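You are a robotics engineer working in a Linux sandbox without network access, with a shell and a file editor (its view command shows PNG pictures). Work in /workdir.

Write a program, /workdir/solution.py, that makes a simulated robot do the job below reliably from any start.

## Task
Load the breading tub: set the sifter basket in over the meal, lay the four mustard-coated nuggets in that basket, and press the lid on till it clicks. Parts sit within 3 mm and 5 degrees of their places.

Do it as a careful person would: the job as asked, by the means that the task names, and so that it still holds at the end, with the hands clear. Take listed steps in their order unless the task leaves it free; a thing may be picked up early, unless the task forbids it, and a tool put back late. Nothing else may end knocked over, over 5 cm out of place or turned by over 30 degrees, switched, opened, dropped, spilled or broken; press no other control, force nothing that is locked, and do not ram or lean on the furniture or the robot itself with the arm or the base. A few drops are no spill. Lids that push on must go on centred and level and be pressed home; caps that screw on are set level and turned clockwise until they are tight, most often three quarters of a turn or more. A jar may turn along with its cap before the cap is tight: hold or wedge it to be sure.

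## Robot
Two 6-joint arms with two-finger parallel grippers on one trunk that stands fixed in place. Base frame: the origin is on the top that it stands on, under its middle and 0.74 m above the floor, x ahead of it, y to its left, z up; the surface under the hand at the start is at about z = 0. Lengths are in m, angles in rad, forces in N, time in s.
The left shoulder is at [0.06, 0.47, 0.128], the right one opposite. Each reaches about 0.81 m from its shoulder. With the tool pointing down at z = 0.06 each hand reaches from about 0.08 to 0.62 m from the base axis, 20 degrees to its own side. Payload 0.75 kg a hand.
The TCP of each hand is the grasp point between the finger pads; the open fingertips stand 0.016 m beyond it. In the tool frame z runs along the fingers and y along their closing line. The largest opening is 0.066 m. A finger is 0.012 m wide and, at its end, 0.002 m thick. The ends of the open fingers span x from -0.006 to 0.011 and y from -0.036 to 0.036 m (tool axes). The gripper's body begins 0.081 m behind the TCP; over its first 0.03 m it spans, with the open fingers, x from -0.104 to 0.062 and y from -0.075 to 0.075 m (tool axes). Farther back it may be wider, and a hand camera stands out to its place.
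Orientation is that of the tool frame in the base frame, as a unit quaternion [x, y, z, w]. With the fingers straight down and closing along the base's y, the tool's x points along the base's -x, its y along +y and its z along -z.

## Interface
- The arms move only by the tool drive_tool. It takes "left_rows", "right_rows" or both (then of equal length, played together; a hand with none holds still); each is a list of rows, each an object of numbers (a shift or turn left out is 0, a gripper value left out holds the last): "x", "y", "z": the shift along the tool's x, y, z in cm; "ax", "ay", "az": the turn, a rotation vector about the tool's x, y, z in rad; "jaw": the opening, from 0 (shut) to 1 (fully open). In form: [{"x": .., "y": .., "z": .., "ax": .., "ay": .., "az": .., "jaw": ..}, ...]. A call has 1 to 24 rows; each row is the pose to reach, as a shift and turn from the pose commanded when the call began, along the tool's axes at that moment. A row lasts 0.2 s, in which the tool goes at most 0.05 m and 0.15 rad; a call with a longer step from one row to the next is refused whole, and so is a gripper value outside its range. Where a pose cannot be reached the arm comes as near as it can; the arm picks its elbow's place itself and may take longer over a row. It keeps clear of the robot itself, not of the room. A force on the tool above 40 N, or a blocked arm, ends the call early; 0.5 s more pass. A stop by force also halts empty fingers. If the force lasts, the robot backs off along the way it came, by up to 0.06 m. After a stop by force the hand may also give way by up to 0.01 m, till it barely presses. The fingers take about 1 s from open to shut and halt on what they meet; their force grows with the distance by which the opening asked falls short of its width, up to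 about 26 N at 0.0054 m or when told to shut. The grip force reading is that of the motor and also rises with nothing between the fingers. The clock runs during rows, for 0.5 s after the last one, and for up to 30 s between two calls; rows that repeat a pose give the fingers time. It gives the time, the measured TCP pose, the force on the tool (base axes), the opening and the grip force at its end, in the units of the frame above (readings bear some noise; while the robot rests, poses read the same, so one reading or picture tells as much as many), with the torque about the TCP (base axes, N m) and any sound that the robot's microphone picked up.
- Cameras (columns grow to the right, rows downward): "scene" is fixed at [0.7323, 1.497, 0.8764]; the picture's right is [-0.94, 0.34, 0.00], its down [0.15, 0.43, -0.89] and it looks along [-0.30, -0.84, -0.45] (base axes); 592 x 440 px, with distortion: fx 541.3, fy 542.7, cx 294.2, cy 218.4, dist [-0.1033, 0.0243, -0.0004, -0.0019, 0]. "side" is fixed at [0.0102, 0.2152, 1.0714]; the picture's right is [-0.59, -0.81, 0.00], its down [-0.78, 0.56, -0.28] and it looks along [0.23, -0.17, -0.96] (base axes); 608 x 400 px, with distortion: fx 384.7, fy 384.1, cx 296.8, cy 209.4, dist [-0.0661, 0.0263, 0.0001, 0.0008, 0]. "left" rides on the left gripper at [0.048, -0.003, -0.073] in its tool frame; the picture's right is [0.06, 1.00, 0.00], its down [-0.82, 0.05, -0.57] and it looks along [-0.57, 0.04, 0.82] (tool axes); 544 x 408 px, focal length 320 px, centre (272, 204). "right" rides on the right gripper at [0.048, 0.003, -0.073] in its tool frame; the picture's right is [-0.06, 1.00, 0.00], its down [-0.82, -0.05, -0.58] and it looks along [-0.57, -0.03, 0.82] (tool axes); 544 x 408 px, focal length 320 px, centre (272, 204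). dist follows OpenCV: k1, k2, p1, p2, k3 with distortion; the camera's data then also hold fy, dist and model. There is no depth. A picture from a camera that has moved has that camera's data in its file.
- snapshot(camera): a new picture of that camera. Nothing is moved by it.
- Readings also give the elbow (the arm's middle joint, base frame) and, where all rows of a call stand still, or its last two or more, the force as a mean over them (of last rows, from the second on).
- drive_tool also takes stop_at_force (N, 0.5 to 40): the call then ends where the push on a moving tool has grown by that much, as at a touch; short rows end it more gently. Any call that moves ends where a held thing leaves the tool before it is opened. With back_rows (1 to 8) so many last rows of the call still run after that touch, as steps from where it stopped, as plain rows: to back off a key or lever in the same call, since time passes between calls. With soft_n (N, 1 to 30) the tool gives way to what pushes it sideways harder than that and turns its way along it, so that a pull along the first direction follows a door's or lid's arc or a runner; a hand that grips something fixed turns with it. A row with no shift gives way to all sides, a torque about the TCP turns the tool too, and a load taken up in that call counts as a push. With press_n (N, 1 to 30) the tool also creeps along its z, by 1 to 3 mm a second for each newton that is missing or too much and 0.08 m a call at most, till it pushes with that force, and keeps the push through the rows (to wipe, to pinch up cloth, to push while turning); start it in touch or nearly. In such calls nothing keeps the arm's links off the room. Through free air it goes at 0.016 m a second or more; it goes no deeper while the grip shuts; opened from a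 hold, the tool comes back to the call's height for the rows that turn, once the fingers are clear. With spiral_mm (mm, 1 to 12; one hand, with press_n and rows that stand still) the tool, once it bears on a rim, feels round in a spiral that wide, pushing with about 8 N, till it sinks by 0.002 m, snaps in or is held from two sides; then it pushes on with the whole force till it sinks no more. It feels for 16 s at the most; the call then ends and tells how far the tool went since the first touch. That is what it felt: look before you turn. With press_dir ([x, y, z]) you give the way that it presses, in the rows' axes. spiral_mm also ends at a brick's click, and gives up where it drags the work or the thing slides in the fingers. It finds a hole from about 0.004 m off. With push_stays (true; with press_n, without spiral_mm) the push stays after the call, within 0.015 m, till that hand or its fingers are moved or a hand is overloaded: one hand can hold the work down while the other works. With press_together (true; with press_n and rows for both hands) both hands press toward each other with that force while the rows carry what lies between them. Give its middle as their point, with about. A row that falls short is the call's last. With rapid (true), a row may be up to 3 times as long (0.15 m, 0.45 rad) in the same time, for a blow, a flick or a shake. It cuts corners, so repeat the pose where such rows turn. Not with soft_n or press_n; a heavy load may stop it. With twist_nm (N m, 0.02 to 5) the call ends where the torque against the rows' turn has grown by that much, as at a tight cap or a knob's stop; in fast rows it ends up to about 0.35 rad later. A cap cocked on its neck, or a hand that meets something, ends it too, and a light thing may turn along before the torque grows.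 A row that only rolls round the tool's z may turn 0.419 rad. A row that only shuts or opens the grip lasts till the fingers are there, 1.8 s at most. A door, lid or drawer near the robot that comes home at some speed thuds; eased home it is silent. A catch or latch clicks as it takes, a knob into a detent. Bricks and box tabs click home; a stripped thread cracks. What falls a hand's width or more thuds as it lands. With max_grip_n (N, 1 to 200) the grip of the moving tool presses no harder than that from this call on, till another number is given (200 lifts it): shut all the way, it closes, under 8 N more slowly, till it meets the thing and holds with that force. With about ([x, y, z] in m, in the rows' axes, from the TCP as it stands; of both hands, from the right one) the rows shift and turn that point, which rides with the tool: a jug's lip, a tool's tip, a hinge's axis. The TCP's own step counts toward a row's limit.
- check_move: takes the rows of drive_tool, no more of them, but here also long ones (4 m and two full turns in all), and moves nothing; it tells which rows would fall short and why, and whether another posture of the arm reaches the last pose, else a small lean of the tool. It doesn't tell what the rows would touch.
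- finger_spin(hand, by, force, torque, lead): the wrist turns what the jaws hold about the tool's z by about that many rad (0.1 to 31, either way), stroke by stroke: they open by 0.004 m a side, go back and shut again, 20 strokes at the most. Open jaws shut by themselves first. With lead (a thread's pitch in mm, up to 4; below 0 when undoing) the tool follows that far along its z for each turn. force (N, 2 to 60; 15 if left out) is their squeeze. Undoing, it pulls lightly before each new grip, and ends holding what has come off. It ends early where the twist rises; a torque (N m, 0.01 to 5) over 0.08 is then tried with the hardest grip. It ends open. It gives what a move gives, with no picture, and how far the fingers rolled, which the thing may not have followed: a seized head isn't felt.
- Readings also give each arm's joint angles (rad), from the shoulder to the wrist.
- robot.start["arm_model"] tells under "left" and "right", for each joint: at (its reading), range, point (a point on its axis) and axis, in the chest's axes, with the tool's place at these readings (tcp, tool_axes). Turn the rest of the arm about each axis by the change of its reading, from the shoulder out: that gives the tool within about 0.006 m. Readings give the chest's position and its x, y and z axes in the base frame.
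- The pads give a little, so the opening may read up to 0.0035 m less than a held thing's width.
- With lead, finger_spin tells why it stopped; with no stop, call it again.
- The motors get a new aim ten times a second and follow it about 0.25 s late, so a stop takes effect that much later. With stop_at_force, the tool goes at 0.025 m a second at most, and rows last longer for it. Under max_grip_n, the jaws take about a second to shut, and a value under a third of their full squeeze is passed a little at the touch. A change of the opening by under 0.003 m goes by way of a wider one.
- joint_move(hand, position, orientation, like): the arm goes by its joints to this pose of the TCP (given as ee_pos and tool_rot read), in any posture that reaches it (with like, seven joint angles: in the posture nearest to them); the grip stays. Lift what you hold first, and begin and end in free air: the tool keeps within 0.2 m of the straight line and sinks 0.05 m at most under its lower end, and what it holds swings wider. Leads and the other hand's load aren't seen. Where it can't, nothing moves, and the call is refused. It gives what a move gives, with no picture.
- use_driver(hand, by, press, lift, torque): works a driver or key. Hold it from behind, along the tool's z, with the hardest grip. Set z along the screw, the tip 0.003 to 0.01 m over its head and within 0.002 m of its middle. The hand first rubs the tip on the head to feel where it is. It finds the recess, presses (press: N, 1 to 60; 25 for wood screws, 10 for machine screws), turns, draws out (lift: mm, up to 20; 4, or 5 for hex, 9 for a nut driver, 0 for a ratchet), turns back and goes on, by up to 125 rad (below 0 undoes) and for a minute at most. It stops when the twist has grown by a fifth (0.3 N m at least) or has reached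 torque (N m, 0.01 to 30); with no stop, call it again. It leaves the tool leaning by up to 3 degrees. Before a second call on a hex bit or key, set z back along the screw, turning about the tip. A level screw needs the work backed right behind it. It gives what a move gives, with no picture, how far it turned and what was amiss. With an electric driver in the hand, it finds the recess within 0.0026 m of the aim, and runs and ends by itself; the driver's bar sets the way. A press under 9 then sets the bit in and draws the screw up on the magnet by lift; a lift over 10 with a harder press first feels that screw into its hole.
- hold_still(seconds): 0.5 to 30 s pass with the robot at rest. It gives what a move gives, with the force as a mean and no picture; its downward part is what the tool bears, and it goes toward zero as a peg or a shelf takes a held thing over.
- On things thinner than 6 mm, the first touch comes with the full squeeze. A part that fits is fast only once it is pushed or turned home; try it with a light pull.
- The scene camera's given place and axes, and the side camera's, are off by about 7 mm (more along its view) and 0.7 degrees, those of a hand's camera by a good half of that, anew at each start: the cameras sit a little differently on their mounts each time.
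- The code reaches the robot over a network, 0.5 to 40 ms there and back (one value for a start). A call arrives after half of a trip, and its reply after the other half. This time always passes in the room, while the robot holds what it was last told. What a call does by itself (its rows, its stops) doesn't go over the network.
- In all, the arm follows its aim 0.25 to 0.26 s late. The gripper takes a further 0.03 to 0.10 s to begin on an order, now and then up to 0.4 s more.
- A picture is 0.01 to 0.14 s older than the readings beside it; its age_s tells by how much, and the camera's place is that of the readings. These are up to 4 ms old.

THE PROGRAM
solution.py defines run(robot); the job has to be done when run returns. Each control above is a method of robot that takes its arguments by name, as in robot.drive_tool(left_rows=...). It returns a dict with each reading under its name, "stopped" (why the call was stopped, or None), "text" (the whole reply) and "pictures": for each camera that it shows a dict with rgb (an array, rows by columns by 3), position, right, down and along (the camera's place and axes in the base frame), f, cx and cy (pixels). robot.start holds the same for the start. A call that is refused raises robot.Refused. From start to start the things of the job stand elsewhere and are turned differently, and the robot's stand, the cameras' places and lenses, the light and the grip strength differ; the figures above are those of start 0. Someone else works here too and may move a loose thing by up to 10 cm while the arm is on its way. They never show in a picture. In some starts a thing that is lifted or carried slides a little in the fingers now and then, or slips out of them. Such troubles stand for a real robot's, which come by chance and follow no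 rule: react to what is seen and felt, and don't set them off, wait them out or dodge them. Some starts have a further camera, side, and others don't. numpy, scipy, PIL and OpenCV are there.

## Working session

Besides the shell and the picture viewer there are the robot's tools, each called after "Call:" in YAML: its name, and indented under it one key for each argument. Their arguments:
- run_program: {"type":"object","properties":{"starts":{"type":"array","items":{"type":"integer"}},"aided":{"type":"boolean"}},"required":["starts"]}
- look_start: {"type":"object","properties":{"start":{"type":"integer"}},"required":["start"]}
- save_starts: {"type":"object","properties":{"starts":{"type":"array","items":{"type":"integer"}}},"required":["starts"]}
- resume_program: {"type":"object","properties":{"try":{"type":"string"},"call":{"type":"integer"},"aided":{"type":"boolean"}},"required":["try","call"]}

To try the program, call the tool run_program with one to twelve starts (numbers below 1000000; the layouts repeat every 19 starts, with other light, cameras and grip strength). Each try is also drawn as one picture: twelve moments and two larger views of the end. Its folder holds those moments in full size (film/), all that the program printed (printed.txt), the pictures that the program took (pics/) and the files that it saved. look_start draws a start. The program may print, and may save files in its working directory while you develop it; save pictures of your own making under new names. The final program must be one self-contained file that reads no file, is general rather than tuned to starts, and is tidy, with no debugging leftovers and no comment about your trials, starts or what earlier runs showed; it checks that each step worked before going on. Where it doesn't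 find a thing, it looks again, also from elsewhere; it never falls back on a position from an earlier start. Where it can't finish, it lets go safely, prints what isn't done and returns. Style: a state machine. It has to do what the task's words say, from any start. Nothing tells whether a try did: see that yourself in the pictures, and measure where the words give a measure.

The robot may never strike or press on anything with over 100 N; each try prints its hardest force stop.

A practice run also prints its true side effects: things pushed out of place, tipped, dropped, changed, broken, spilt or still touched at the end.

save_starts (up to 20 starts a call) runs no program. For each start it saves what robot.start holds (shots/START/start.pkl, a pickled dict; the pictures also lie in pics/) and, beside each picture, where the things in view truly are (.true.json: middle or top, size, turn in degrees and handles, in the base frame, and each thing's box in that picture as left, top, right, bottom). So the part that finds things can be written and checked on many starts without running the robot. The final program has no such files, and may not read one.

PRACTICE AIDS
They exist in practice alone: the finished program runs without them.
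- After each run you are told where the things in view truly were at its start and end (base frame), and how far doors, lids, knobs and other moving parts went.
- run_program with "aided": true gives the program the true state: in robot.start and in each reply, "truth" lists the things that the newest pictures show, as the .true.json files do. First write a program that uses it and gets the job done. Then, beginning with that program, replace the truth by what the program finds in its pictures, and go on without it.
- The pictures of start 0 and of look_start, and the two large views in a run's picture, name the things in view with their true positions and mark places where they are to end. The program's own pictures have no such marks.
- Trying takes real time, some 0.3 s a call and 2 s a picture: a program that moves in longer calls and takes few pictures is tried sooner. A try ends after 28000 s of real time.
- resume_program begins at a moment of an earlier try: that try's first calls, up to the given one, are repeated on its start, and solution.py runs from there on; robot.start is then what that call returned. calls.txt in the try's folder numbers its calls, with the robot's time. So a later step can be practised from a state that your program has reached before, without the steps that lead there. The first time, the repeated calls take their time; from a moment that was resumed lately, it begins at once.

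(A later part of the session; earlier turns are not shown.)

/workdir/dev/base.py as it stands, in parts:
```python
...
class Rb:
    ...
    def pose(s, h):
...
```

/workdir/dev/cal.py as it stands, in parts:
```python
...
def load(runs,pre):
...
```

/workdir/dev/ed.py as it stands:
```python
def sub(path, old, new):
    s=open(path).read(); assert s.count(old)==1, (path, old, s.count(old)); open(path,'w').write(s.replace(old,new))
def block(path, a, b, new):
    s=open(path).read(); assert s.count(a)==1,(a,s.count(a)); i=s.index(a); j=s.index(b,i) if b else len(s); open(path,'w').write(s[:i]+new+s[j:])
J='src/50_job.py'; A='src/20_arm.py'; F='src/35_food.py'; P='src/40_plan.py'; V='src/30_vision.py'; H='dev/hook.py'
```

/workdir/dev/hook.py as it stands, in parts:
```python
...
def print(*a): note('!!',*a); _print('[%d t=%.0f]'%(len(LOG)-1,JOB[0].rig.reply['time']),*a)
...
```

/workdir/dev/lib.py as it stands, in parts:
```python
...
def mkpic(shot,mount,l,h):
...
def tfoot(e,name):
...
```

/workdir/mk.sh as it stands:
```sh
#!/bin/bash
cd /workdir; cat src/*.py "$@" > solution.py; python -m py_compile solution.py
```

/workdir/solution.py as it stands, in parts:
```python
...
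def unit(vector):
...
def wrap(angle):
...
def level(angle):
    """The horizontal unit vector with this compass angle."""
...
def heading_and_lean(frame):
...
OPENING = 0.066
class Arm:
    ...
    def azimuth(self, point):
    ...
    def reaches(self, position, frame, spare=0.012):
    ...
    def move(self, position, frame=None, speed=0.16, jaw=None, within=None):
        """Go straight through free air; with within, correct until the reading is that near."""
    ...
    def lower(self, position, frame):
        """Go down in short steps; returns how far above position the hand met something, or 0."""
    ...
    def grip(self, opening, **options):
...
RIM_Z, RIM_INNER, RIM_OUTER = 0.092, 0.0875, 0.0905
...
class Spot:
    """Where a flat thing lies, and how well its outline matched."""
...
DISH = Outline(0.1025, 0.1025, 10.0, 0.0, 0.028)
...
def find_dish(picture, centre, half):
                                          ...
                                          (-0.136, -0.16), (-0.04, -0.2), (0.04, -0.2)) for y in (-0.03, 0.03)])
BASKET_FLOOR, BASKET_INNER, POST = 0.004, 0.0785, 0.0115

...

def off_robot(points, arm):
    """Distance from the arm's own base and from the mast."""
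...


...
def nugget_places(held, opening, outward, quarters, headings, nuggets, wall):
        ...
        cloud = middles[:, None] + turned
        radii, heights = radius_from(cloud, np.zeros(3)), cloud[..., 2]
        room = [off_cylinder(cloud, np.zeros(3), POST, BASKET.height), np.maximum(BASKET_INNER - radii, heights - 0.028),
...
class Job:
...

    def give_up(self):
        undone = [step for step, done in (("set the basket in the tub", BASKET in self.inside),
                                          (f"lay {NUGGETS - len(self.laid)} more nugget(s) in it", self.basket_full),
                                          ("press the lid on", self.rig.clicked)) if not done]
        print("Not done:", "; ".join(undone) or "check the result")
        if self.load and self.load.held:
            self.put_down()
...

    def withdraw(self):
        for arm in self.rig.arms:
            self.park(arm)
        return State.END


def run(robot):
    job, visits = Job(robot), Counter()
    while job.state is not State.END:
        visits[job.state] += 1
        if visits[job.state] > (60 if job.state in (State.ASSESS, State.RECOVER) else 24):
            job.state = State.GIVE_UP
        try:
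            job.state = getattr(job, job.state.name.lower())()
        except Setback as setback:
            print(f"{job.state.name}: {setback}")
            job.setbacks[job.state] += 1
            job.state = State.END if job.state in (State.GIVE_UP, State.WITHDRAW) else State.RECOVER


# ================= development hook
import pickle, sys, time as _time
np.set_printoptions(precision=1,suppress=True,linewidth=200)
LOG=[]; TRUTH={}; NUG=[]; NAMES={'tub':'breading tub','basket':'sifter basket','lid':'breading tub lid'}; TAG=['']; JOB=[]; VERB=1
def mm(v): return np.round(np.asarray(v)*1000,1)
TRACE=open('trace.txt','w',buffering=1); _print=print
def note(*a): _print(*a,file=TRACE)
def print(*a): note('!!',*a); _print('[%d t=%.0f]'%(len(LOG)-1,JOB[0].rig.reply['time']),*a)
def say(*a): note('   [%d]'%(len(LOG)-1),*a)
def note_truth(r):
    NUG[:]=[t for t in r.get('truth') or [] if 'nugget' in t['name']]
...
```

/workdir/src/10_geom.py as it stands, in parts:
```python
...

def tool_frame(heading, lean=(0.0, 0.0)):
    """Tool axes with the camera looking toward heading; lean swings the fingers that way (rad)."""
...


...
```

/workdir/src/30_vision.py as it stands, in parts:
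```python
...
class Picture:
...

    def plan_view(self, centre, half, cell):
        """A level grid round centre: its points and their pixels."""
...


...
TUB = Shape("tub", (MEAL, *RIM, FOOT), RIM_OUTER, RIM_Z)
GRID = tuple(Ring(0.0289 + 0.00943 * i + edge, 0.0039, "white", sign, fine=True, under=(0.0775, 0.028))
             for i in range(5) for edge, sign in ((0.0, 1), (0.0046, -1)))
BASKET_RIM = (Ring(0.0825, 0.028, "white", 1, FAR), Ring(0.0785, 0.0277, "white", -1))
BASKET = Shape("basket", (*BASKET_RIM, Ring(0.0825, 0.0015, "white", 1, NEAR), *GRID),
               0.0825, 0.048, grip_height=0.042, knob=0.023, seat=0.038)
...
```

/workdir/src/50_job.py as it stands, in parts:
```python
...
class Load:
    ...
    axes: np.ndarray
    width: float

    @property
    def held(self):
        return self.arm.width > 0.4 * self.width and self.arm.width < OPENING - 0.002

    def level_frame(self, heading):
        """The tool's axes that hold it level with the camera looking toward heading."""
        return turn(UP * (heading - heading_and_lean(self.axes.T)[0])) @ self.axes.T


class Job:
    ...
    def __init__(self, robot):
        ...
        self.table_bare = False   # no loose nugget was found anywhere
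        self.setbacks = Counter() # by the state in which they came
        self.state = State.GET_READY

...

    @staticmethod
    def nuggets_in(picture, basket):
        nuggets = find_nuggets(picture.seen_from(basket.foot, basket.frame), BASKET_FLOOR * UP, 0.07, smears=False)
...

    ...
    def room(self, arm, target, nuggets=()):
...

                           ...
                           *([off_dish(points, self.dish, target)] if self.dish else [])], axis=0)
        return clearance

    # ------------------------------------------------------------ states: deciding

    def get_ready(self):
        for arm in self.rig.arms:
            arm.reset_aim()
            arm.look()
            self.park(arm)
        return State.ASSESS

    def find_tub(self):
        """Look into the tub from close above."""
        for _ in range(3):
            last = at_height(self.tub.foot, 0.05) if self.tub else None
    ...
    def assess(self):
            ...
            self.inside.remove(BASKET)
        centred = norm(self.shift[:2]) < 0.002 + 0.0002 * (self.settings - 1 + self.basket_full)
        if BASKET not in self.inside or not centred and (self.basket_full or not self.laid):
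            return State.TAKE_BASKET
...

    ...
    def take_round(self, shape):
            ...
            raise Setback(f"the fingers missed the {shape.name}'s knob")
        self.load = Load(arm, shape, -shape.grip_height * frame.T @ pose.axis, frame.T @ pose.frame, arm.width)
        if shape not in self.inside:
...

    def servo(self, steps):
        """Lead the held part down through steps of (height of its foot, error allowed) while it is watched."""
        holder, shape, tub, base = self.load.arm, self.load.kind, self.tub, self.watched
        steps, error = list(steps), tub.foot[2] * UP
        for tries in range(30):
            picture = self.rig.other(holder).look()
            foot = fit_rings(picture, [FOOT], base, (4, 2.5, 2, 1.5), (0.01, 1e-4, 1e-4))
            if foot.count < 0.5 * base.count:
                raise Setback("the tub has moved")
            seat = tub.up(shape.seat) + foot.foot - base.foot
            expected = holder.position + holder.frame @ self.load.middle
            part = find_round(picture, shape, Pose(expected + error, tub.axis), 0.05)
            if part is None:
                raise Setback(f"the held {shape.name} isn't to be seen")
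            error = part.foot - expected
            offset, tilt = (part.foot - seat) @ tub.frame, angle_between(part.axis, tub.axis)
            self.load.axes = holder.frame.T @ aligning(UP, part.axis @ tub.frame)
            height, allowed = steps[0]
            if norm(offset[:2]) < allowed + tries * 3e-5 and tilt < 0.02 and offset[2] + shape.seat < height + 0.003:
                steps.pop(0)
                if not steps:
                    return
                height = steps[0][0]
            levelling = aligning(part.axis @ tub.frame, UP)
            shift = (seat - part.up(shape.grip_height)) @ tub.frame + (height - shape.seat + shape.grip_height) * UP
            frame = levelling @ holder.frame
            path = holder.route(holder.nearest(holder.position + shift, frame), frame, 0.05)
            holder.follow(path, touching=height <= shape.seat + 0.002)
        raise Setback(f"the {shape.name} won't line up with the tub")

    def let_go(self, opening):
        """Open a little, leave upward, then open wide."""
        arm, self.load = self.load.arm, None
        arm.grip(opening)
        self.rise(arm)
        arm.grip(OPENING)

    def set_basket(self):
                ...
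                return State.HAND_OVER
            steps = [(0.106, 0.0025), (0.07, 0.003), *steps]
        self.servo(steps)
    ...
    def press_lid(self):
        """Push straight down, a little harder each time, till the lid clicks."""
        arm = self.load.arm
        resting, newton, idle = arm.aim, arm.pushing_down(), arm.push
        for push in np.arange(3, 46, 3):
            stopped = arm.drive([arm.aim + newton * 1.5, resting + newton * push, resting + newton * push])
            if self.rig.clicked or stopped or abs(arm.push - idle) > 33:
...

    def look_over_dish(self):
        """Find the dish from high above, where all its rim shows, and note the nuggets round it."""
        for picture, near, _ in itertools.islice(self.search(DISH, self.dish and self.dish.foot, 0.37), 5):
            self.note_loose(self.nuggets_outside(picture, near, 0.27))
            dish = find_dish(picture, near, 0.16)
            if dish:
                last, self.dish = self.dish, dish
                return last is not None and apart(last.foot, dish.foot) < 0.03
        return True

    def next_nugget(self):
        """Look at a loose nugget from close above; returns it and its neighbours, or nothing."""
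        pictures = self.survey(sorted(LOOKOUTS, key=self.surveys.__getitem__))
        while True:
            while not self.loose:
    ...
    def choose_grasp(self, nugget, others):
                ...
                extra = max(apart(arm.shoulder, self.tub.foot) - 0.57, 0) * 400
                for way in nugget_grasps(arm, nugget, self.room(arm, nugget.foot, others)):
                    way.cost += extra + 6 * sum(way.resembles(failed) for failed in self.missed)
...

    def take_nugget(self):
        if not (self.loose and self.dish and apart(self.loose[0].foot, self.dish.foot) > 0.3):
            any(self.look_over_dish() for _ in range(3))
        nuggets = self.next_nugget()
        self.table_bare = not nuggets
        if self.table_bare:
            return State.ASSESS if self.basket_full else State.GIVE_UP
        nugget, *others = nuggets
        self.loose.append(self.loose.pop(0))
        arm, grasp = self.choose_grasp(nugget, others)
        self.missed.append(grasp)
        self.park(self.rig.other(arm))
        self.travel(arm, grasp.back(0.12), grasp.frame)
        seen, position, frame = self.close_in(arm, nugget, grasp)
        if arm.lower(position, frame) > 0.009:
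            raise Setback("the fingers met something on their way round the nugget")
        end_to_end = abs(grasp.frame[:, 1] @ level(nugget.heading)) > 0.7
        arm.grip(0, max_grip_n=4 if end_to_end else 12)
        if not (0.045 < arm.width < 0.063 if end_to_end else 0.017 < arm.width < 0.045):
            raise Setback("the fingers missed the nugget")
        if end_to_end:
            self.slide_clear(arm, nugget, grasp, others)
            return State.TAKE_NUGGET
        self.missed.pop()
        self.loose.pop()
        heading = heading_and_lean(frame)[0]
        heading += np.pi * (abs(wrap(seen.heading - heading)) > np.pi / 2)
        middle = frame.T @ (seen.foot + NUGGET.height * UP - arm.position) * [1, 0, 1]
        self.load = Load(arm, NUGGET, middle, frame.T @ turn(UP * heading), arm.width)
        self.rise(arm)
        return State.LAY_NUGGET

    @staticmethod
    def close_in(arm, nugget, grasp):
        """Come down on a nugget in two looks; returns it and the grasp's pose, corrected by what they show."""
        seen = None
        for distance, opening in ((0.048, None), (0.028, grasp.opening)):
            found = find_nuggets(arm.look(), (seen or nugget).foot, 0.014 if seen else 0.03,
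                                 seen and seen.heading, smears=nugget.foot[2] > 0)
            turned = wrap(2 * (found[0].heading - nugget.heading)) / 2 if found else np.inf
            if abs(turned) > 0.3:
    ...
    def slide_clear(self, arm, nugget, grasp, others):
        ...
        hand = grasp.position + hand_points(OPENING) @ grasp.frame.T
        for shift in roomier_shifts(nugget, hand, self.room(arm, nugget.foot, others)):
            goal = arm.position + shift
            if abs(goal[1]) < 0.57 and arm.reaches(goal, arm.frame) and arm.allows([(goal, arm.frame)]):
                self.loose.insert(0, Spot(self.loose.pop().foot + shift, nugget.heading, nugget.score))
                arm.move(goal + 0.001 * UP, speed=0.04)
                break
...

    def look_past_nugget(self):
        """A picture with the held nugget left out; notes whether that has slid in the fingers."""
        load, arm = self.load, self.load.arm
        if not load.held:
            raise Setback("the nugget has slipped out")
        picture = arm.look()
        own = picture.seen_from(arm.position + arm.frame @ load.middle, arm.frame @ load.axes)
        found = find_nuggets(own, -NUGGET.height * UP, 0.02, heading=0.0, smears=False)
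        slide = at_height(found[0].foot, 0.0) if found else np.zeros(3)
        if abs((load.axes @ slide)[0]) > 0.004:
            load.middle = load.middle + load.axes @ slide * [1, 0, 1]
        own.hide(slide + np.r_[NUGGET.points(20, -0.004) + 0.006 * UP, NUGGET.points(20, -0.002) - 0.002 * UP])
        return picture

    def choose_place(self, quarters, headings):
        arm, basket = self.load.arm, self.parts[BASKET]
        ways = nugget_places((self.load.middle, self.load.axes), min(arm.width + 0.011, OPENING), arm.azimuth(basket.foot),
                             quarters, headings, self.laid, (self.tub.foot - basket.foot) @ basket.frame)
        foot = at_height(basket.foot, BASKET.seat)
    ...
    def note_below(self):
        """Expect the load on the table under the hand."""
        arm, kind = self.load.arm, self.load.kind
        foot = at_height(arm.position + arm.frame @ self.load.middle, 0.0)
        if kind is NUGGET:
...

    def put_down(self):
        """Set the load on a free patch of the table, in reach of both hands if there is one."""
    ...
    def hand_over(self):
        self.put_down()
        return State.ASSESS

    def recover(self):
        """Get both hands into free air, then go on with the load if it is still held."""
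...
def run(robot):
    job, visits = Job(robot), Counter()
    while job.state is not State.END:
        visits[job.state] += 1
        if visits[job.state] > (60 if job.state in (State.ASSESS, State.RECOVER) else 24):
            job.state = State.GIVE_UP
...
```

```bash
cd /workdir; grep -B3 -E "^!! .*(left the tool|slipped)" runs/*/trace.txt | grep -v "heard None" | cut -c1-150; python - <<'E'
import re,glob,numpy as np
E=[]
for d in sum((glob.glob(f'/workdir/runs/{n}_*/trace.txt') for n in ('016','017','018')),[]):
    for line in open(d):
        m=re.search(r"tub \[.*?\] (\S+) \['basket'\] \[(.*?)\] tilt \S+ true \[(.*?)\]",line)
        if m: E.append(np.array(m[2].split(),float)-np.array(m[3].split(),float))
E=np.array(E)[:,:2]; print(len(E),E.mean(0),E.std(0),np.sort(np.linalg.norm(E,axis=1))[-8:])
E
```

```text
runs/013_start39/trace.txt-   [27] lower right short 0.0 miss [ 0.7 -0.4  0.3] [-0.2 -0.1  3.1]
runs/013_start39/trace.txt-   [27] grip right 58.1 9.7
runs/013_start39/trace.txt:!! TAKE_NUGGET: the right hand was stopped (stopped in row 4 (right hand): the held thing left the tool; the commanded pose
runs/013_start39/trace.txt-RECOVER t=171 cpu 31
runs/013_start39/trace.txt-LAY_NUGGET t=177 cpu 31
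runs/013_start39/trace.txt:!! LAY_NUGGET: the nugget has slipped out
--
runs/013_start39/trace.txt-   [31] lower right short 0.0 miss [ 0.7 -0.4  0.8] [ 0.5 -0.4  2.1]
runs/013_start39/trace.txt-   [31] grip right 57.1 10.2
runs/013_start39/trace.txt:!! TAKE_NUGGET: the right hand was stopped (stopped in row 3 (right hand): the held thing left the tool; the commanded pose
runs/013_start39/trace.txt-RECOVER t=218 cpu 37
runs/013_start39/trace.txt-LAY_NUGGET t=224 cpu 37
runs/013_start39/trace.txt:!! LAY_NUGGET: the nugget has slipped out
--
runs/013_start39/trace.txt-   [35] lower right short 0.0 miss [ 0.3 -0.3  1. ] [ 0.5 -0.3  3.1]
runs/013_start39/trace.txt-   [35] grip right 56.7 10.2
runs/013_start39/trace.txt:!! TAKE_NUGGET: the right hand was stopped (stopped in row 4 (right hand): the held thing left the tool; the commanded pose
runs/013_start39/trace.txt-RECOVER t=269 cpu 43
runs/013_start39/trace.txt-LAY_NUGGET t=275 cpu 43
runs/013_start39/trace.txt:!! LAY_NUGGET: the nugget has slipped out
--
runs/013_start39/trace.txt-   [39] lower right short 0.0 miss [ 0.  -0.   0.8] [ 0.1 -1.2  2.3]
runs/013_start39/trace.txt-   [39] grip right 57.4 10.3
runs/013_start39/trace.txt:!! TAKE_NUGGET: the right hand was stopped (stopped in row 3 (right hand): the held thing left the tool; the commanded pose
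runs/013_start39/trace.txt-RECOVER t=316 cpu 49
runs/013_start39/trace.txt-LAY_NUGGET t=322 cpu 49
runs/013_start39/trace.txt:!! LAY_NUGGET: the nugget has slipped out
--
runs/013_start39/trace.txt-   [59] lower right short 0.0 miss [-0.2 -1.1  0. ] [ 1.9 -0.3  2.5]
runs/013_start39/trace.txt-   [59] grip right 57.3 10.2
runs/013_start39/trace.txt:!! TAKE_NUGGET: the right hand was stopped (stopped in row 3 (right hand): the held thing left the tool; the commanded pose
runs/013_start39/trace.txt-RECOVER t=499 cpu 75
runs/013_start39/trace.txt-LAY_NUGGET t=505 cpu 75
runs/013_start39/trace.txt:!! LAY_NUGGET: the nugget has slipped out
--
runs/013_start39/trace.txt-   [63] lower right short 0.0 miss [-0.1 -2.1 -0.5] [-0.4  0.1  2.7]
runs/013_start39/trace.txt-   [63] grip right 57.8 10.4
runs/013_start39/trace.txt:!! TAKE_NUGGET: the right hand was stopped (stopped in row 4 (right hand): the held thing left the tool; the commanded pose
runs/013_start39/trace.txt-RECOVER t=550 cpu 81
runs/013_start39/trace.txt-LAY_NUGGET t=556 cpu 81
runs/013_start39/trace.txt:!! LAY_NUGGET: the nugget has slipped out
--
runs/013_start39/trace.txt-   [67] lower right short 0.0 miss [ 0.4 -0.4  0. ] [0.9 0.8 2.8]
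runs/013_start39/trace.txt-   [67] grip right 57.8 10.3
runs/013_start39/trace.txt:!! TAKE_NUGGET: the right hand was stopped (stopped in row 4 (right hand): the held thing left the tool; the commanded pose
--
runs/013_start41/trace.txt-LAY_NUGGET t=153 cpu 18
runs/013_start41/trace.txt-   [32] look_past_nugget []
runs/013_start41/trace.txt-   [32] place [44.7 -0.8 31.9] head 135 lean [1.9 7.8] open 36 clear 7.0 cost 1.4
runs/013_start41/trace.txt:!! LAY_NUGGET: the nugget has slipped out
--
runs/013_start53/trace.txt-   [46] lower right short 0.0 miss [2.3 0.1 1. ] [0.2 0.4 3. ]
runs/013_start53/trace.txt-   [46] grip right 58.8 10.0
runs/013_start53/trace.txt:!! TAKE_NUGGET: the right hand was stopped (stopped in row 3 (right hand): the held thing left the tool; the commanded pose
runs/013_start53/trace.txt-RECOVER t=246 cpu 44
runs/013_start53/trace.txt-LAY_NUGGET t=252 cpu 44
runs/013_start53/trace.txt:!! LAY_NUGGET: the nugget has slipped out
--
runs/017_start45/trace.txt-   [6] grip left 22.7 21.4
runs/017_start45/trace.txt-SET_BASKET t=38 cpu 7
runs/017_start45/trace.txt:!! SET_BASKET: the left hand was stopped (stopped in row 3 (left hand): the held thing left the tool; the commanded pose is
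--
runs/018_start58/trace.txt-   [55] lower right short 0.0 miss [ 1.  -0.7  1.8] [1.  0.8 2.9]
runs/018_start58/trace.txt-   [55] grip right 32.6 10.1
runs/018_start58/trace.txt:!! TAKE_NUGGET: the right hand was stopped in row 2 (right hand): the held thing left the tool; the commanded pose is now t
--
runs/018_start60/trace.txt-   [66] lower right short 2.7 miss [0.5 0.3 2.7] [-7.5 -2.4  0.9]
runs/018_start60/trace.txt-   [66] grip right 25.7 7.1
runs/018_start60/trace.txt-LAY_NUGGET t=377 cpu 53
runs/018_start60/trace.txt:!! LAY_NUGGET: the nugget has slipped out
--
runs/018_start70/trace.txt-   [42] follow [258.6  34.8  37.3] tilt 3.4 s0.77 n157
runs/018_start70/trace.txt-   [42] place [-24.2  33.5  35.6] head 90 lean [ 5.3 14.2] open 37 clear 5.2 cost 1.8
runs/018_start70/trace.txt:!! LAY_NUGGET: the right hand was stopped in row 4 (right hand): the held thing left the tool; the commanded pose is now th
156 [0.10705128 0.18269231] [0.40748009 0.59680382] [1.16619038 1.16619038 1.20415946 1.27279221 1.7        1.83847763
 1.83847763 2.02484567]
```

```bash
cd /workdir; cat > dev/s2.py <<'E'
exec(open('/workdir/dev/lib.py').read())
D=pickle.load(open('tmp/held.pkl','rb')); seqs=[]
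for e in D:
    if seqs and seqs[-1][-1]['run']==e['run'] and seqs[-1][-1]['i']==e['i']-1: seqs[-1].append(e)
    else: seqs.append([e])
for q in seqs:
    _,mid,ax=q[0]['load']; S=[]; T=[]
    for e in q:
        p=mkpic(e['shot'],e['mount'],e['last'],e['cam']); own=p.seen_from(p.tcp+p.frame@mid,p.frame@ax)
        found=find_nuggets(own,-NUGGET.height*UP,0.02,heading=0.0,smears=False); S.append(found[0].foot[0]*1e3 if found else np.nan)
        t=min([t for t in e['truth'] if 'nugget' in t['name']],key=lambda t:norm(t['centre']-p.tcp)); T.append(((t['centre']-p.tcp-p.frame@mid)@(p.frame@ax))[0]*1e3)
    if not np.all(np.abs(S)<=4): print(e['run'],q[0]['i'],np.array(S),np.array(T),t['tilt'])
E
python dev/s2.py
```

```text
016_start40 66 [3. 4. 3.] [7.2 7.6 7.5] 4
016_start43 34 [-6. -2. -1.] [1.7 0.7 0.5] 6
016_start50 51 [1. 3. 4.] [6.7 6.5 6.7] 2
016_start72 46 [5. 3. 3.] [ 0.6 -0.1 -0.6] 8
017_start55 25 [-4. -7. -6.] [-0.4 -2.  -1.6] 9
017_start61 42 [  0. -12. -12.] [0.2 2.9 2.8] 12
017_start65 29 [2. 1. 4.] [-1.5 -0.2 -1. ] 1
018_start58 24 [nan nan -1.] [1.1 0.  0.2] 8
018_start58 36 [ 2.  4. -3.] [ 2.5 -2.3 -2.6] 5
018_start58 61 [-9. -7. -8.] [-8.6 -9.  -8.4] 7
018_start60 72 [ 17. -16.  nan] [3.2 6.1 6.6] 47
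018_start67 33 [0. 3. 4.] [4.9 3.1 2.5] 2
018_start67 45 [2. 2. 5.] [5.  1.6 1.1] 2
018_start70 40 [ 1. nan nan] [-4.1  1.9  2.5] 47
018_start71 37 [13. 13. 13.] [14.8 13.8 14.6] 4
018_start71 53 [-1. -5. -3.] [-2.4 -0.6 -0.2] 6
018_start71 61 [ 0.  0. 18.] [ 3.6 -5.2 -4.2] 2
018_start73 30 [3. 5. 6.] [6.2 5.9 5.6] 1
018_start73 46 [-7. -9. -5.] [-5.4 -5.8 -5. ] 1
```

```bash
cd /workdir; cp -r src tmp/src_018; python - <<'E'
exec(open('dev/ed.py').read())
# A: basket as it shows
sub(V,'Ring(0.0289 + 0.00943 * i + edge, 0.0039','Ring(0.02876 + 0.00938 * i + edge, 0.0039')
sub(V,'BASKET_RIM = (Ring(0.0825, 0.028, "white", 1, FAR), Ring(0.0785, 0.0277, "white", -1))','BASKET_RIM = (Ring(0.0821, 0.0279, "white", 1, FAR), Ring(0.0781, 0.0276, "white", -1))')
sub(V,'Ring(0.0825, 0.0015, "white", 1, NEAR)','Ring(0.0821, 0.0015, "white", 1, NEAR)')
# B: servo
block(J,'    def servo(self, steps):','    def let_go(','''    def servo(self, steps):
        """Lead the held part down through steps of (height of its foot, error allowed) while it is watched.

        A part that tips has caught on something or slid in the fingers; it goes back to the first step."""
        load, holder, shape, tub = self.load, self.load.arm, self.load.kind, self.tub
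        step, error = 0, tub.foot[2] * UP
        for tries in range(40):
            picture = self.rig.other(holder).look()
            part = find_round(picture, shape, Pose(load.place + error, tub.axis), 0.05)
            if part is None:
                raise Setback(f"the held {shape.name} isn't to be seen")
            load.axes = holder.frame.T @ aligning(UP, part.axis @ tub.frame)
            load.middle = -shape.grip_height * load.axes[:, 2]
            error = part.foot - load.place
            foot = fit_rings(picture, [FOOT], self.watched, (4, 2.5, 2, 1.5), (0.01, 1e-4, 1e-4))
            if foot.count < 0.5 * self.watched.count:
                raise Setback("the tub has moved")
            origin = tub.foot + foot.foot - self.watched.foot
            offset, tilt = (part.foot - origin) @ tub.frame, angle_between(part.axis, tub.axis)
            height, allowed = steps[step]
            if tilt > 0.045:
                step = 0
            elif norm(offset[:2]) < allowed + tries * 2.5e-5 and tilt < 0.02 and offset[2] < height + 0.003:
                step += 1
                if step == len(steps):
                    return
            height = steps[step][0]
            shift = (origin - part.up(shape.grip_height)) @ tub.frame + (height + shape.grip_height) * UP
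            frame = aligning(part.axis @ tub.frame, UP) @ holder.frame
            position = holder.nearest(holder.position + shift, frame)
            if apart(position, holder.position + shift) > 0.01:
                raise Setback(f"the {shape.name} can't be held level over the tub")
            holder.follow(holder.route(position, frame, 0.05), touching=height <= shape.seat + 0.002)
        raise Setback(f"the {shape.name} won't line up with the tub")

''')
sub(J,'steps = [(0.106, 0.0025), (0.07, 0.003), *steps]','steps = [(0.106, 0.003), (0.097, 0.002), (0.086, 0.0025), (0.07, 0.003), *steps]')
sub(J,'''    width: float

    @property
    def held(self):''','''    width: float
    origin: np.ndarray        # where it was taken
    slides: list = field(default_factory=list)   # how far along the fingers it seemed to have slid, look by look
    setbacks: int = 0

    @property
    def place(self):
        return self.arm.position + self.arm.frame @ self.middle

    @property
    def held(self):''')
sub(J,'frame.T @ pose.frame, arm.width)','frame.T @ pose.frame, arm.width, knob)')
# E: slides
block(J,'    def look_past_nugget(self):','    def choose_place(','''    def look_past_nugget(self):
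        """A picture with the held nugget left out; notes whether that has slid in the fingers.

        Mustard behind the nugget can pass for a slide, so the looks so far are taken together."""
        load, arm = self.load, self.load.arm
        if not load.held:
            raise Setback("the nugget has slipped out")
        picture = arm.look()
        own = picture.seen_from(load.place, arm.frame @ load.axes)
        found = find_nuggets(own, -NUGGET.height * UP, 0.02, heading=0.0, smears=False)
        before = agreed(load.slides)
        load.slides.append(before + (found[0].foot[0] if found else 0.0))
        slide = np.array([agreed(load.slides) - before, 0.0, 0.0])
        load.middle = load.middle + load.axes @ slide * [1, 0, 1]
        own.hide(slide + np.r_[NUGGET.points(20, -0.004) + 0.006 * UP, NUGGET.points(20, -0.002) - 0.002 * UP])
        return picture

''')
sub(J,'foot = at_height(arm.position + arm.frame @ self.load.middle, 0.0)','foot = at_height(self.load.place, 0.0)')
sub(J,'''        arm, kind = self.load.arm, self.load.kind
        foot = at_height(self.load.place, 0.0)''','''        kind, foot = self.load.kind, at_height(self.load.place, 0.0)''')
sub('src/10_geom.py','def tool_frame(','''def agreed(readings):
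    """The least shift that the last three readings all bear out."""
    return float(np.median([0.0, min(readings[-3:], default=0.0), max(readings[-3:], default=0.0)]))


def tool_frame(''')
E
python - <<'E'
exec(open('/workdir/dev/lib.py').read())
import re
# overhang of laid nuggets in the logs
R=[]
for d in sorted(sum((glob.glob(f'/workdir/runs/{n}_*') for n in ('017','018')),[])):
    L=pickle.load(open(d+'/log.pkl','rb'))
    idx=[int(m[1]) for m in re.finditer(r"\[(\d+)\] tub \[.*?\] \S+ \['basket'\].*laid \['",open(d+'/trace.txt').read())]
    for i in idx[-2:]:
        e=L[i]; p=mkpic(e['shot'],e['mount'],e['last'],e['cam']); b=find_round(p,BASKET,Pose(tfoot(e,'basket')),0.05)
        t=tub_round(p,b,BASKET.seat)
        N=Job.nuggets_in(p,b); rr=[radius_from(n.foot+NUGGET.points(40)@turn(UP*n.heading).T,np.zeros(3))*1e3 for n in N]
        print(d[14:],i,'min',np.array([r.min() for r in rr]),'max',np.array([r.max() for r in rr]),'shift',1e3*(b.foot-t.up(BASKET.seat))@t.frame,1e3*(tfoot(e,'basket')-tfoot(e,'tub'))[:2],[t['tilt'] for t in e['truth'] if 'nugget' in t['name'] and t['centre'][2]>.04])
    del L
E
```

```text
017_start45 66 min [22.5 16.9 18.5] max [71.6 71.2 71.6] shift [-0.7 -0.8 -0.6] [ 0. -1.] [0, 0, 0]
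017_start45 78 min [19.6 22.5 16.9 19.2] max [73.8 71.6 71.2 72.5] shift [-0.7 -1.  -0.6] [ 0. -1.] [0, 0, 0, 0]
017_start55 44 min [19.8 21.6 16.1] max [72.6 72.2 69.8] shift [-0.9 -1.9 -0.8] [-1. -2.] [0, 0, 0]
017_start55 56 min [20.6 21.  18.3 15.4] max [71.8 72.1 74.3 70.2] shift [-0.9 -1.9 -0.8] [-1. -2.] [0, 0, 0, 0]
017_start56 47 min [21.  15.9 18.5] max [69.6 70.3 71.5] shift [ 0.  -0.9 -0.7] [ 0. -1.] [0, 0, 0]
017_start56 59 min [21.  19.6 18.5 15.9] max [69.6 73.8 71.5 70.3] shift [-0.1 -0.9 -0.8] [ 0. -1.] [0, 0, 0, 0]
017_start57 40 min [20.  19.  20.9] max [67.  70.3 72.5] shift [-0.1 -0.8 -0.6] [ 0. -1.] [0, 0, 0]
017_start57 48 min [19.  20.  19.6 20.9] max [70.3 67.  70.8 72.5] shift [-0.1 -0.8 -0.7] [0. 0.] [0, 0, 0, 0]
017_start61 54 min [17.3 17.6 16.4 20.6] max [68.  69.6 71.4 78.1] shift [-0.1  2.2 -0.6] [0. 2.] [0, 0, 0, 0]
017_start61 63 min [17.3 17.  16.4 21.6] max [68.  69.5 71.4 79.1] shift [ 0.7 -1.1 -0.6] [ 1. -1.] [0, 0, 0, 0]
017_start65 40 min [19.5 20.4 17.7] max [68.9 71.8 71.9] shift [-0.6 -1.  -0.9] [ 0. -1.] [0, 0, 0]
017_start65 48 min [19.5 16.6 20.4 17.7] max [68.9 72.6 71.8 71.9] shift [-0.6 -1.  -0.8] [ 0. -1.] [0, 0, 0, 0]
018_start58 56 min [18.  20.5 19.2] max [75.9 77.4 76.6] shift [ 0.5 -0.1 -0.7] [0. 0.] [0, 0, 0]
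018_start58 64 min [18.  21.3 18.2 30.7] max [75.9 77.2 75.6 88.7] shift [ 0.6 -1.4 -0.6] [ 1. -2.] [0, 0, 0, 28]
018_start60 75 min [22.1 16.1 21.5 32. ] max [72.5 69.  73.8 71.3] shift [ 1.7  2.7 -0.9] [1. 2.] [0, 0, 0, 173]
018_start60 90 min [22.1 16.1 21.5 32.5] max [72.5 69.  73.8 71.2] shift [-0.3  0.6 -0.9] [-1.  0.] [0, 0, 0, 173]
018_start67 48 min [17.2 16.9 19.1] max [75.2 73.7 65. ] shift [ 0.9 -0.4 -0.8] [ 1. -1.] [0, 0, 0]
018_start67 56 min [17.2 20.4 16.9 19.1] max [75.2 78.5 73.7 65. ] shift [ 0.8 -0.5 -0.8] [ 1. -1.] [0, 0, 0, 0]
018_start68 60 min [18.3 20.2 18.9] max [75.8 71.1 72.6] shift [ 1.2  1.2 -0.7] [2. 1.] [0, 0, 0]
018_start68 68 min [19.1 15.7 20.2 18.9] max [76.  66.4 71.1 72.6] shift [ 1.2  1.2 -0.7] [2. 2.] [0, 0, 0, 0]
018_start70 64 min [19.7 15.6 18.3 18.6] max [77.7 67.2 71.6 76.1] shift [-1.   3.2 -0.7] [-1.  3.] [0, 0, 0, 0]
018_start70 74 min [15.6 19.7 19.4 19.1] max [67.2 77.7 77.  72. ] shift [ 1.1 -0.  -0.7] [1. 0.] [0, 0, 0, 0]
018_start71 64 min [18.7 18.6 20.4 22. ] max [71.5 76.7 69.1 71.4] shift [ 0.9 -2.6 -0.8] [ 1. -3.] [0, 0, 0, 0]
018_start71 75 min [18.8 18.6 19.2 22.2] max [71.1 76.7 70.  72.2] shift [-0.6 -0.4 -0.9] [-1.  0.] [0, 0, 0, 0]
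018_start73 49 min [14.4 19.1 17.7 22.7] max [71.3 76.9 75.1 67.1] shift [ 2.1 -1.5 -0.7] [ 2. -2.] [0, 0, 0, 0]
018_start73 61 min [18.8 20.1 12.6 22.8] max [76.7 74.9 68.9 66.7] shift [ 0.9 -0.4 -0.8] [1. 0.] [0, 0, 0, 0]
```

```bash
cd /workdir; cat > dev/s3.py <<'E'
exec(open('/workdir/dev/lib.py').read())
D=pickle.load(open('tmp/held.pkl','rb')); seqs=[]
for e in D:
    if seqs and seqs[-1][-1]['run']==e['run'] and seqs[-1][-1]['i']==e['i']-1: seqs[-1].append(e)
    else: seqs.append([e])
def patch(e,mid,ax,dx=0,kind=0):
    p=mkpic(e['shot'],e['mount'],e['last'],e['cam']); own=p.seen_from(p.tcp+p.frame@mid,p.frame@ax)
    g,px=own.plan_view(np.array([dx,0,0.005]),0.03,0.001); px=px[20:41]
    m=[p.maps['grey'],p.maps['red'],p.maps['light']][kind]
    a=p.sample(cv2.GaussianBlur(m,(0,0),2),px); return a
for kind in (0,1,2):
  R=[]
  for q in seqs:
    _,mid,ax=q[0]['load']
    for a,b in zip(q,q[1:]):
        A=patch(a,mid,ax,0,kind); B=patch(b,mid,ax,0,kind)
        r=cv2.matchTemplate(B,A[1:-1,16:-16].copy(),cv2.TM_CCOEFF_NORMED).max(0); R.append((r.argmax()-16,r.max(),r[16]))
  R=np.array(R); print(kind,Counter(R[:,0].astype(int).tolist()),np.percentile(R[:,2],[0,5,25,50])*100)
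E
python dev/s3.py
```

```text
0 Counter({0: 132, -1: 22, 1: 13, -2: 1, 10: 1, -3: 1, -12: 1}) [ 3.8 56.  80.  91.9]
1 Counter({0: 134, -1: 24, 1: 10, -2: 2, 7: 1}) [-6.6 40.  68.4 85. ]
2 Counter({0: 111, -1: 21, 1: 13, 16: 6, 11: 3, -2: 3, -10: 2, 15: 2, 4: 2, -4: 1, 12: 1, 5: 1, 3: 1, 2: 1, 13: 1, -16: 1, 9: 1}) [-12.2  18.1  63.2  83.5]
```

```bash
cd /workdir; python - <<'E'
exec(open('dev/ed.py').read())
block('src/10_geom.py','def agreed(','def tool_frame(','')
sub(J,'''    slides: list = field(default_factory=list)   # how far along the fingers it seemed to have slid, look by look
    setbacks: int = 0
''','''    setbacks: int = 0
    slides: list = field(default_factory=list)    # how far it seemed to have slid, look by look
    texture: np.ndarray = None                    # of the part between the fingers, at the last look
''')
block(J,'    def look_past_nugget(self):','    def choose_place(','''    def look_past_nugget(self):
        """A picture with the held nugget left out; notes whether that has slid in the fingers.

        Mustard behind the nugget can pass for a slide, so the least one counts while its texture stays."""
        load, arm = self.load, self.load.arm
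        if not load.held:
            raise Setback("the nugget has slipped out")
        picture = arm.look()
        own = picture.seen_from(load.place, arm.frame @ load.axes)
        found = find_nuggets(own, -NUGGET.height * UP, 0.02, heading=0.0, smears=False)
        before, texture = min(load.slides, key=abs, default=0.0), picture.between_fingers()
        if load.slides and np.corrcoef(texture, load.texture)[0, 1] < 0.5:
            load.slides = []
        load.slides.append(before + found[0].foot[0] if found else 0.0)
        slide = np.array([min(load.slides, key=abs) - before, 0.0, 0.0])
        load.middle, load.texture = load.middle + load.axes @ slide * [1, 0, 1], texture
        own.hide(slide + np.r_[NUGGET.points(20, -0.004) + 0.006 * UP, NUGGET.points(20, -0.002) - 0.002 * UP])
        return picture

''')
sub(V,'''    def plan_view(self''','''    def between_fingers(self):
        """The tints in the patch that a held nugget covers."""
        return cv2.GaussianBlur(self.maps["grey"], (0, 0), 2)[120:200, 244:300].ravel()

    def plan_view(self''')
E
cat > dev/s4.py <<'E'
exec(open('/workdir/dev/lib.py').read())
D=pickle.load(open('tmp/held.pkl','rb')); seqs=[]
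for e in D:
    if seqs and seqs[-1][-1]['run']==e['run'] and seqs[-1][-1]['i']==e['i']-1: seqs[-1].append(e)
    else: seqs.append([e])
R=[];S=[]
for q in seqs:
    P=[mkpic(e['shot'],e['mount'],e['last'],e['cam']) for e in q]
    for a,b in zip(P,P[1:]):
        R.append(np.corrcoef(a.between_fingers(),b.between_fingers())[0,1])
        b=copy.copy(b); b.maps={'grey':np.roll(b.maps['grey'],25,0)}; S.append(np.corrcoef(a.between_fingers(),b.between_fingers())[0,1])
print(np.percentile(R,[0,2,5,10,25,50])*100,np.percentile(S,[25,50,75,90,95,100])*100)
E
python dev/s4.py
```

```text
[41.  48.4 58.4 64.3 83.2 93.1] [ 2.1 16.5 29.5 36.5 48.4 66.2]
```

```bash
cd /workdir; python - <<'E'
exec(open('dev/ed.py').read())
sub(J,'load.texture)[0, 1] < 0.5','load.texture)[0, 1] < 0.45')
# plan: basket room
sub(P,'def off_robot(','''def off_basket(points, foot, wall, nuggets):
    """Distance of points in a basket from its post and side, from its nuggets and from the tub's wall."""
    heights = points[..., 2]
    return np.min([off_cylinder(points, foot, POST, foot[2] + BASKET.height),
                   np.maximum(BASKET_INNER - radius_from(points, foot), heights - foot[2] - BASKET_SIDE),
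                   np.maximum(RIM_INNER - radius_from(points, wall), heights - wall[2] - RIM_Z),
                   *(off_nugget(points, nugget) + 0.002 for nugget in nuggets)], axis=0)


def overhang(nugget):
    """How far a nugget in the basket reaches over its side or into its post: then it leans there."""
    radii = radius_from(nugget.foot + NUGGET.points(40) @ turn(UP * nugget.heading).T, np.zeros(3))
    return max(radii.max() - BASKET_INNER, POST - radii.min())


def off_robot(''')
sub(P,'BASKET_FLOOR, BASKET_INNER, POST = 0.004, 0.0785, 0.0115','BASKET_FLOOR, BASKET_SIDE, BASKET_INNER, POST = 0.004, 0.028, 0.0785, 0.0115')
block(P,'        radii, heights = radius_from(cloud, np.zeros(3)), cloud[..., 2]','        stray = ','''        clearance = off_basket(cloud, np.zeros(3), wall, nuggets).min(1)
''')
sub(J,'''    GET_READY, ASSESS, TAKE_BASKET, SET_BASKET, TAKE_NUGGET, LAY_NUGGET, TAKE_LID, SET_LID, PRESS_LID, \\
        HAND_OVER, RECOVER, GIVE_UP, WITHDRAW, END = range(14)''','''    GET_READY, ASSESS = range(2)
    TAKE_BASKET, SET_BASKET, TAKE_NUGGET, TAKE_LEANING_NUGGET, LAY_NUGGET, TAKE_LID, SET_LID, PRESS_LID = range(2, 10)
    HAND_OVER, PUT_BACK, RECOVER, GIVE_UP, WITHDRAW, END = range(10, 16)''')
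sub(J,'''        centred = norm(self.shift[:2]) < 0.002 + 0.0002 * (self.settings - 1 + self.basket_full)
''','''        leaning_nugget = any(overhang(nugget) > 0.005 for nugget in self.laid)
        if BASKET in self.inside and leaning_nugget and self.visits[State.TAKE_LEANING_NUGGET] < 4:
            return State.TAKE_LEANING_NUGGET
        centred = norm(self.shift[:2]) < 0.0019 + 0.00015 * (self.settings - 1 + self.basket_full)
''')
sub(J,'''        self.setbacks = Counter() # by the state in which they came
''','''        self.visits = Counter()   # of each state
        self.setbacks = Counter()  # by the state in which they came
''')
sub(J,'''    job, visits = Job(robot), Counter()
    while job.state is not State.END:
        visits[job.state] += 1
        if visits[job.state] >''','''    job = Job(robot)
    while job.state is not State.END:
        job.visits[job.state] += 1
        if job.visits[job.state] >''')
sub(J,'''        return clearance

''','''        return clearance

    def room_round(self, arm, nugget, others):
        """The same for a nugget that is to be taken, wherever it lies."""
        if nugget.foot[2] < BASKET.seat:
            return self.room(arm, nugget.foot, others)
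        foot, wall = at_height(self.parts[BASKET].foot, BASKET.seat), at_height(self.tub.foot, 0.0)
        return lambda points: off_basket(points, foot, wall, others)

''')
sub(J,'nugget_grasps(arm, nugget, self.room(arm, nugget.foot, others))','nugget_grasps(arm, nugget, self.room_round(arm, nugget, others))')
block(J,'    def look_over_dish(self):','    def next_nugget(','''    def look_over_dish(self):
        """Find the dish from high above, where all its rim shows, and note the nuggets round it."""
        for _ in range(3):
            last = self.dish and self.dish.foot
            for picture, near, _ in itertools.islice(self.search(DISH, last, 0.37), 5):
                self.note_loose(self.nuggets_outside(picture, near, 0.27))
                dish = find_dish(picture, near, 0.16)
                if dish:
                    self.dish = dish
                    break
            if self.dish is None or last is not None and apart(last, self.dish.foot) < 0.03:
                return

''')
block(J,'    def take_nugget(self):','    @staticmethod\n    def close_in','''    def take_nugget(self):
        if not (self.loose and self.dish and apart(self.loose[0].foot, self.dish.foot) > 0.3):
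            self.look_over_dish()
        nuggets = self.next_nugget()
        self.table_bare = not nuggets
        if self.table_bare:
            return State.ASSESS if self.basket_full else State.GIVE_UP
        self.loose.append(self.loose.pop(0))      # its turn comes last, should this try fail
        self.grasp_nugget(*nuggets)
        nugget = self.loose.pop()
        if self.load:
            return State.LAY_NUGGET
        self.loose.insert(0, nugget)
        return State.TAKE_NUGGET

    def take_leaning_nugget(self):
        """Take up a nugget that leans on the basket's side or post, to lay it flat."""
        self.laid.sort(key=overhang, reverse=True)
        foot = at_height(self.parts[BASKET].foot, BASKET.seat)
        self.grasp_nugget(*(Spot(foot + nugget.foot, nugget.heading, nugget.score) for nugget in self.laid))
        if not self.load:
            return State.ASSESS
        self.laid.pop(0)
        self.delivered -= 1
        return State.LAY_NUGGET

    def grasp_nugget(self, nugget, *others):
        """Take a nugget across; where there is no room for that, only slide it to where there is."""
        arm, grasp = self.choose_grasp(nugget, others)
        self.missed.append(grasp)
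        self.park(self.rig.other(arm))
        self.travel(arm, grasp.back(0.12), grasp.frame)
        seen, position, frame = self.close_in(arm, nugget, grasp)
        if arm.lower(position, frame) > 0.009:
            raise Setback("the fingers met something on their way round the nugget")
        end_to_end = abs(grasp.frame[:, 1] @ level(nugget.heading)) > 0.7
        arm.grip(0, max_grip_n=4 if end_to_end else 12)
        if not (0.045 < arm.width < 0.063 if end_to_end else 0.017 < arm.width < 0.045):
            raise Setback("the fingers missed the nugget")
        if end_to_end:
            return self.slide_clear(arm, nugget, grasp, others)
        self.missed.pop()
        heading = heading_and_lean(frame)[0]
        heading += np.pi * (abs(wrap(seen.heading - heading)) > np.pi / 2)
        middle = frame.T @ (seen.foot + NUGGET.height * UP - arm.position) * [1, 0, 1]
        self.load = Load(arm, NUGGET, middle, frame.T @ turn(UP * heading), arm.width, seen.foot)

''')
sub(J,'smears=nugget.foot[2] > 0)','smears=nugget.foot[2] == DISH_FLOOR)')
sub(J,'roomier_shifts(nugget, hand, self.room(arm, nugget.foot, others))','roomier_shifts(nugget, hand, self.room_round(arm, nugget, others))')
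sub(J,'''                self.loose.insert(0, Spot(self.loose.pop().foot + shift, nugget.heading, nugget.score))
''','''                nugget.foot = nugget.foot + shift
''')
sub(J,'''        arm = self.load.arm
        self.look_past_nugget()
''','''        arm = self.load.arm
        self.rise(arm)
        self.look_past_nugget()
''')
block(J,'    def put_down(self):','    def recover(self):','''    def free_patch(self, toward, within):
        """The patch of the table for the load that is nearest to lying within a distance of a point;
        returns it and the hand's pose there."""
        load, arm, patches = self.load, self.load.arm, []
        radius, height = (0.06, NUGGET.height) if load.kind is NUGGET else (load.kind.radius, 0.0)
        room = self.room(arm, np.zeros(3), self.loose)
        for x, y in itertools.product(np.arange(0.12, 0.46, 0.02), np.arange(-0.5, 0.5, 0.02)):
            patch = np.array([x, y, 0.0])
            clear = min(room(patch + 0.005 * UP), beyond_rim(patch, self.dish) if self.dish else 1.0) - radius
            patches.append((max(apart(patch, toward) - within, 0) - 8 * min(clear, 0.025), patch))
        for _, patch in sorted(patches, key=lambda patch: patch[0]):
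            frame = load.level_frame(arm.azimuth(patch))
            position = patch + height * UP - frame @ load.middle
            if arm.reaches(position, frame, 0.02) and arm.reaches(at_height(position, CARRY_Z), frame):
                return patch, position, frame
        raise Setback("there is no room to put the load down")

    def put_down(self, toward, within=0.0):
        """Set the load on a patch of the table that has been seen to be free."""
        arm, seen = self.load.arm, self.load.origin
        for _ in range(4):
            patch, position, frame = self.free_patch(toward, within)
            picture = apart(patch, seen) > 0.03 and self.view(self.free_arms(patch), patch, 0.37)
            if not picture:
                break
            self.note_loose(self.nuggets_outside(picture, patch, 0.2))
            seen = patch
        self.park(self.rig.other(arm))
        self.travel(arm, position + 0.045 * UP, frame)
        arm.lower(position, frame)
        self.note_below()
        self.let_go(min(arm.width + 0.02, OPENING))

    def hand_over(self):
        """This hand doesn't reach the tub: leave the load where the other one can take it."""
        self.put_down(self.rig.other(self.load.arm).shoulder, 0.5)
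        return State.ASSESS

    def put_back(self):
        """The load sits badly in the fingers: leave it, to be taken afresh."""
        self.put_down(self.load.origin)
        return State.ASSESS

''')
sub(J,'''            return State.ASSESS
        return {NUGGET''','''            return State.ASSESS
        self.load.setbacks += 1
        if self.load.setbacks % 3 == 0:
            return State.PUT_BACK
        return {NUGGET''')
sub(J,'''            self.put_down()
        return State.WITHDRAW''','''            self.put_down(self.load.origin)
        return State.WITHDRAW''')
E
sed -n '/def note_below/,/def free_patch/p' src/50_job.py; ./mk.sh dev/hook.py; python -m pyflakes solution.py 2>/dev/null | head
```

```text
    def note_below(self):
        """Expect the load on the table under the hand."""
        kind, foot = self.load.kind, at_height(self.load.place, 0.0)
        if kind is NUGGET:
            self.note_loose([Spot(foot, 0.0, 1.0)])
            self.delivered += apart(foot, self.tub.foot) < RIM_INNER
        else:
            self.parts[kind] = Pose(foot)
            self.inside.discard(kind)

    def free_patch(self, toward, within):
```

```bash
cd /workdir; cat mk.sh; python - <<'E'
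exec(open('dev/ed.py').read())
block(J,'    def give_up(self):','    def withdraw(','''    def give_up(self):
        if self.load and self.load.held:
            self.put_down(self.load.origin)
        return State.WITHDRAW

''')
block(J,'        return State.END\n',None,'''        return State.END

    def undone(self):
        steps = (("set the basket in the tub", BASKET in self.inside),
                 (f"lay {NUGGETS - len(self.laid)} more nugget(s) in it", self.basket_full),
                 ("press the lid on", self.rig.clicked))
        return [step for step, done in steps if not done]


def run(robot):
    job = Job(robot)
    while job.state is not State.END:
        job.visits[job.state] += 1
        if job.visits[job.state] > (60 if job.state in (State.ASSESS, State.RECOVER) else 24):
            job.state = State.GIVE_UP
        try:
            job.state = getattr(job, job.state.name.lower())()
        except Setback as setback:
            print(f"{job.state.name}: {setback}")
            job.setbacks[job.state] += 1
            if job.state not in (State.GIVE_UP, State.WITHDRAW):
                job.state = State.RECOVER
            elif job.setbacks[job.state] > 2:
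                job.state = State.END
    if job.undone():
        print("Not done:", "; ".join(job.undone()))
''')
E
cat > dev/fault.py <<'E'

# ================= injected faults (development only)
FAULTS=dict(@@)
_servo=Job.servo
def servo(job,steps):
    key='drop_'+job.load.kind.name; arm=job.load.arm
    if key in FAULTS:
        d=FAULTS.pop(key); arm.move(arm.position+np.array(d)); arm.grip(0.055); arm.grip(0); raise Setback('injected drop')
    key='bad_'+job.load.kind.name
    if FAULTS.get(key,0)>0:
        FAULTS[key]-=1; raise Setback('injected setback')
    return _servo(job,steps)
Job.servo=servo
_place=Job.choose_place
def choose_place(job,*a):
    w=_place(job,*a); k=job.visits[State.LAY_NUGGET]
    if FAULTS.get('over')==k: return None
    d=FAULTS.get('n%d'%k)
    if w and d:
        m=w.position+w.frame@job.load.middle; w.position=w.position+unit(at_height(m,0))*d[0]+d[1]*UP
    return w
Job.choose_place=choose_place
E
cat > mkf.sh <<'E'
#!/bin/bash
cd /workdir; sed "s/@@/$1/" dev/fault.py > tmp/fault.py; cat src/*.py dev/hook.py tmp/fault.py > solution.py; python -m py_compile solution.py
E
chmod +x mkf.sh; ./mkf.sh "drop_basket=(0.012,0.015,0),n1=(0.02,0.02),n4=(-0.025,0.035),drop_lid=(-0.01,0.018,0)"; tail -25 solution.py | head -5
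```

```text
#!/bin/bash
cd /workdir; cat src/*.py "$@" > solution.py; python -m py_compile solution.py
def run(robot):
    try: _run(robot)
    finally: _print('pictures',len(LOG),'cpu %.0f'%_time.process_time()); pickle.dump([{k:(dict(v.__dict__) if isinstance(v,Pose) else {a:dict(b.__dict__) for a,b in v.items()} if k=='parts' else v) for k,v in e.items()} for e in LOG],open('log.pkl','wb'))

# ================= injected faults (development only)
```

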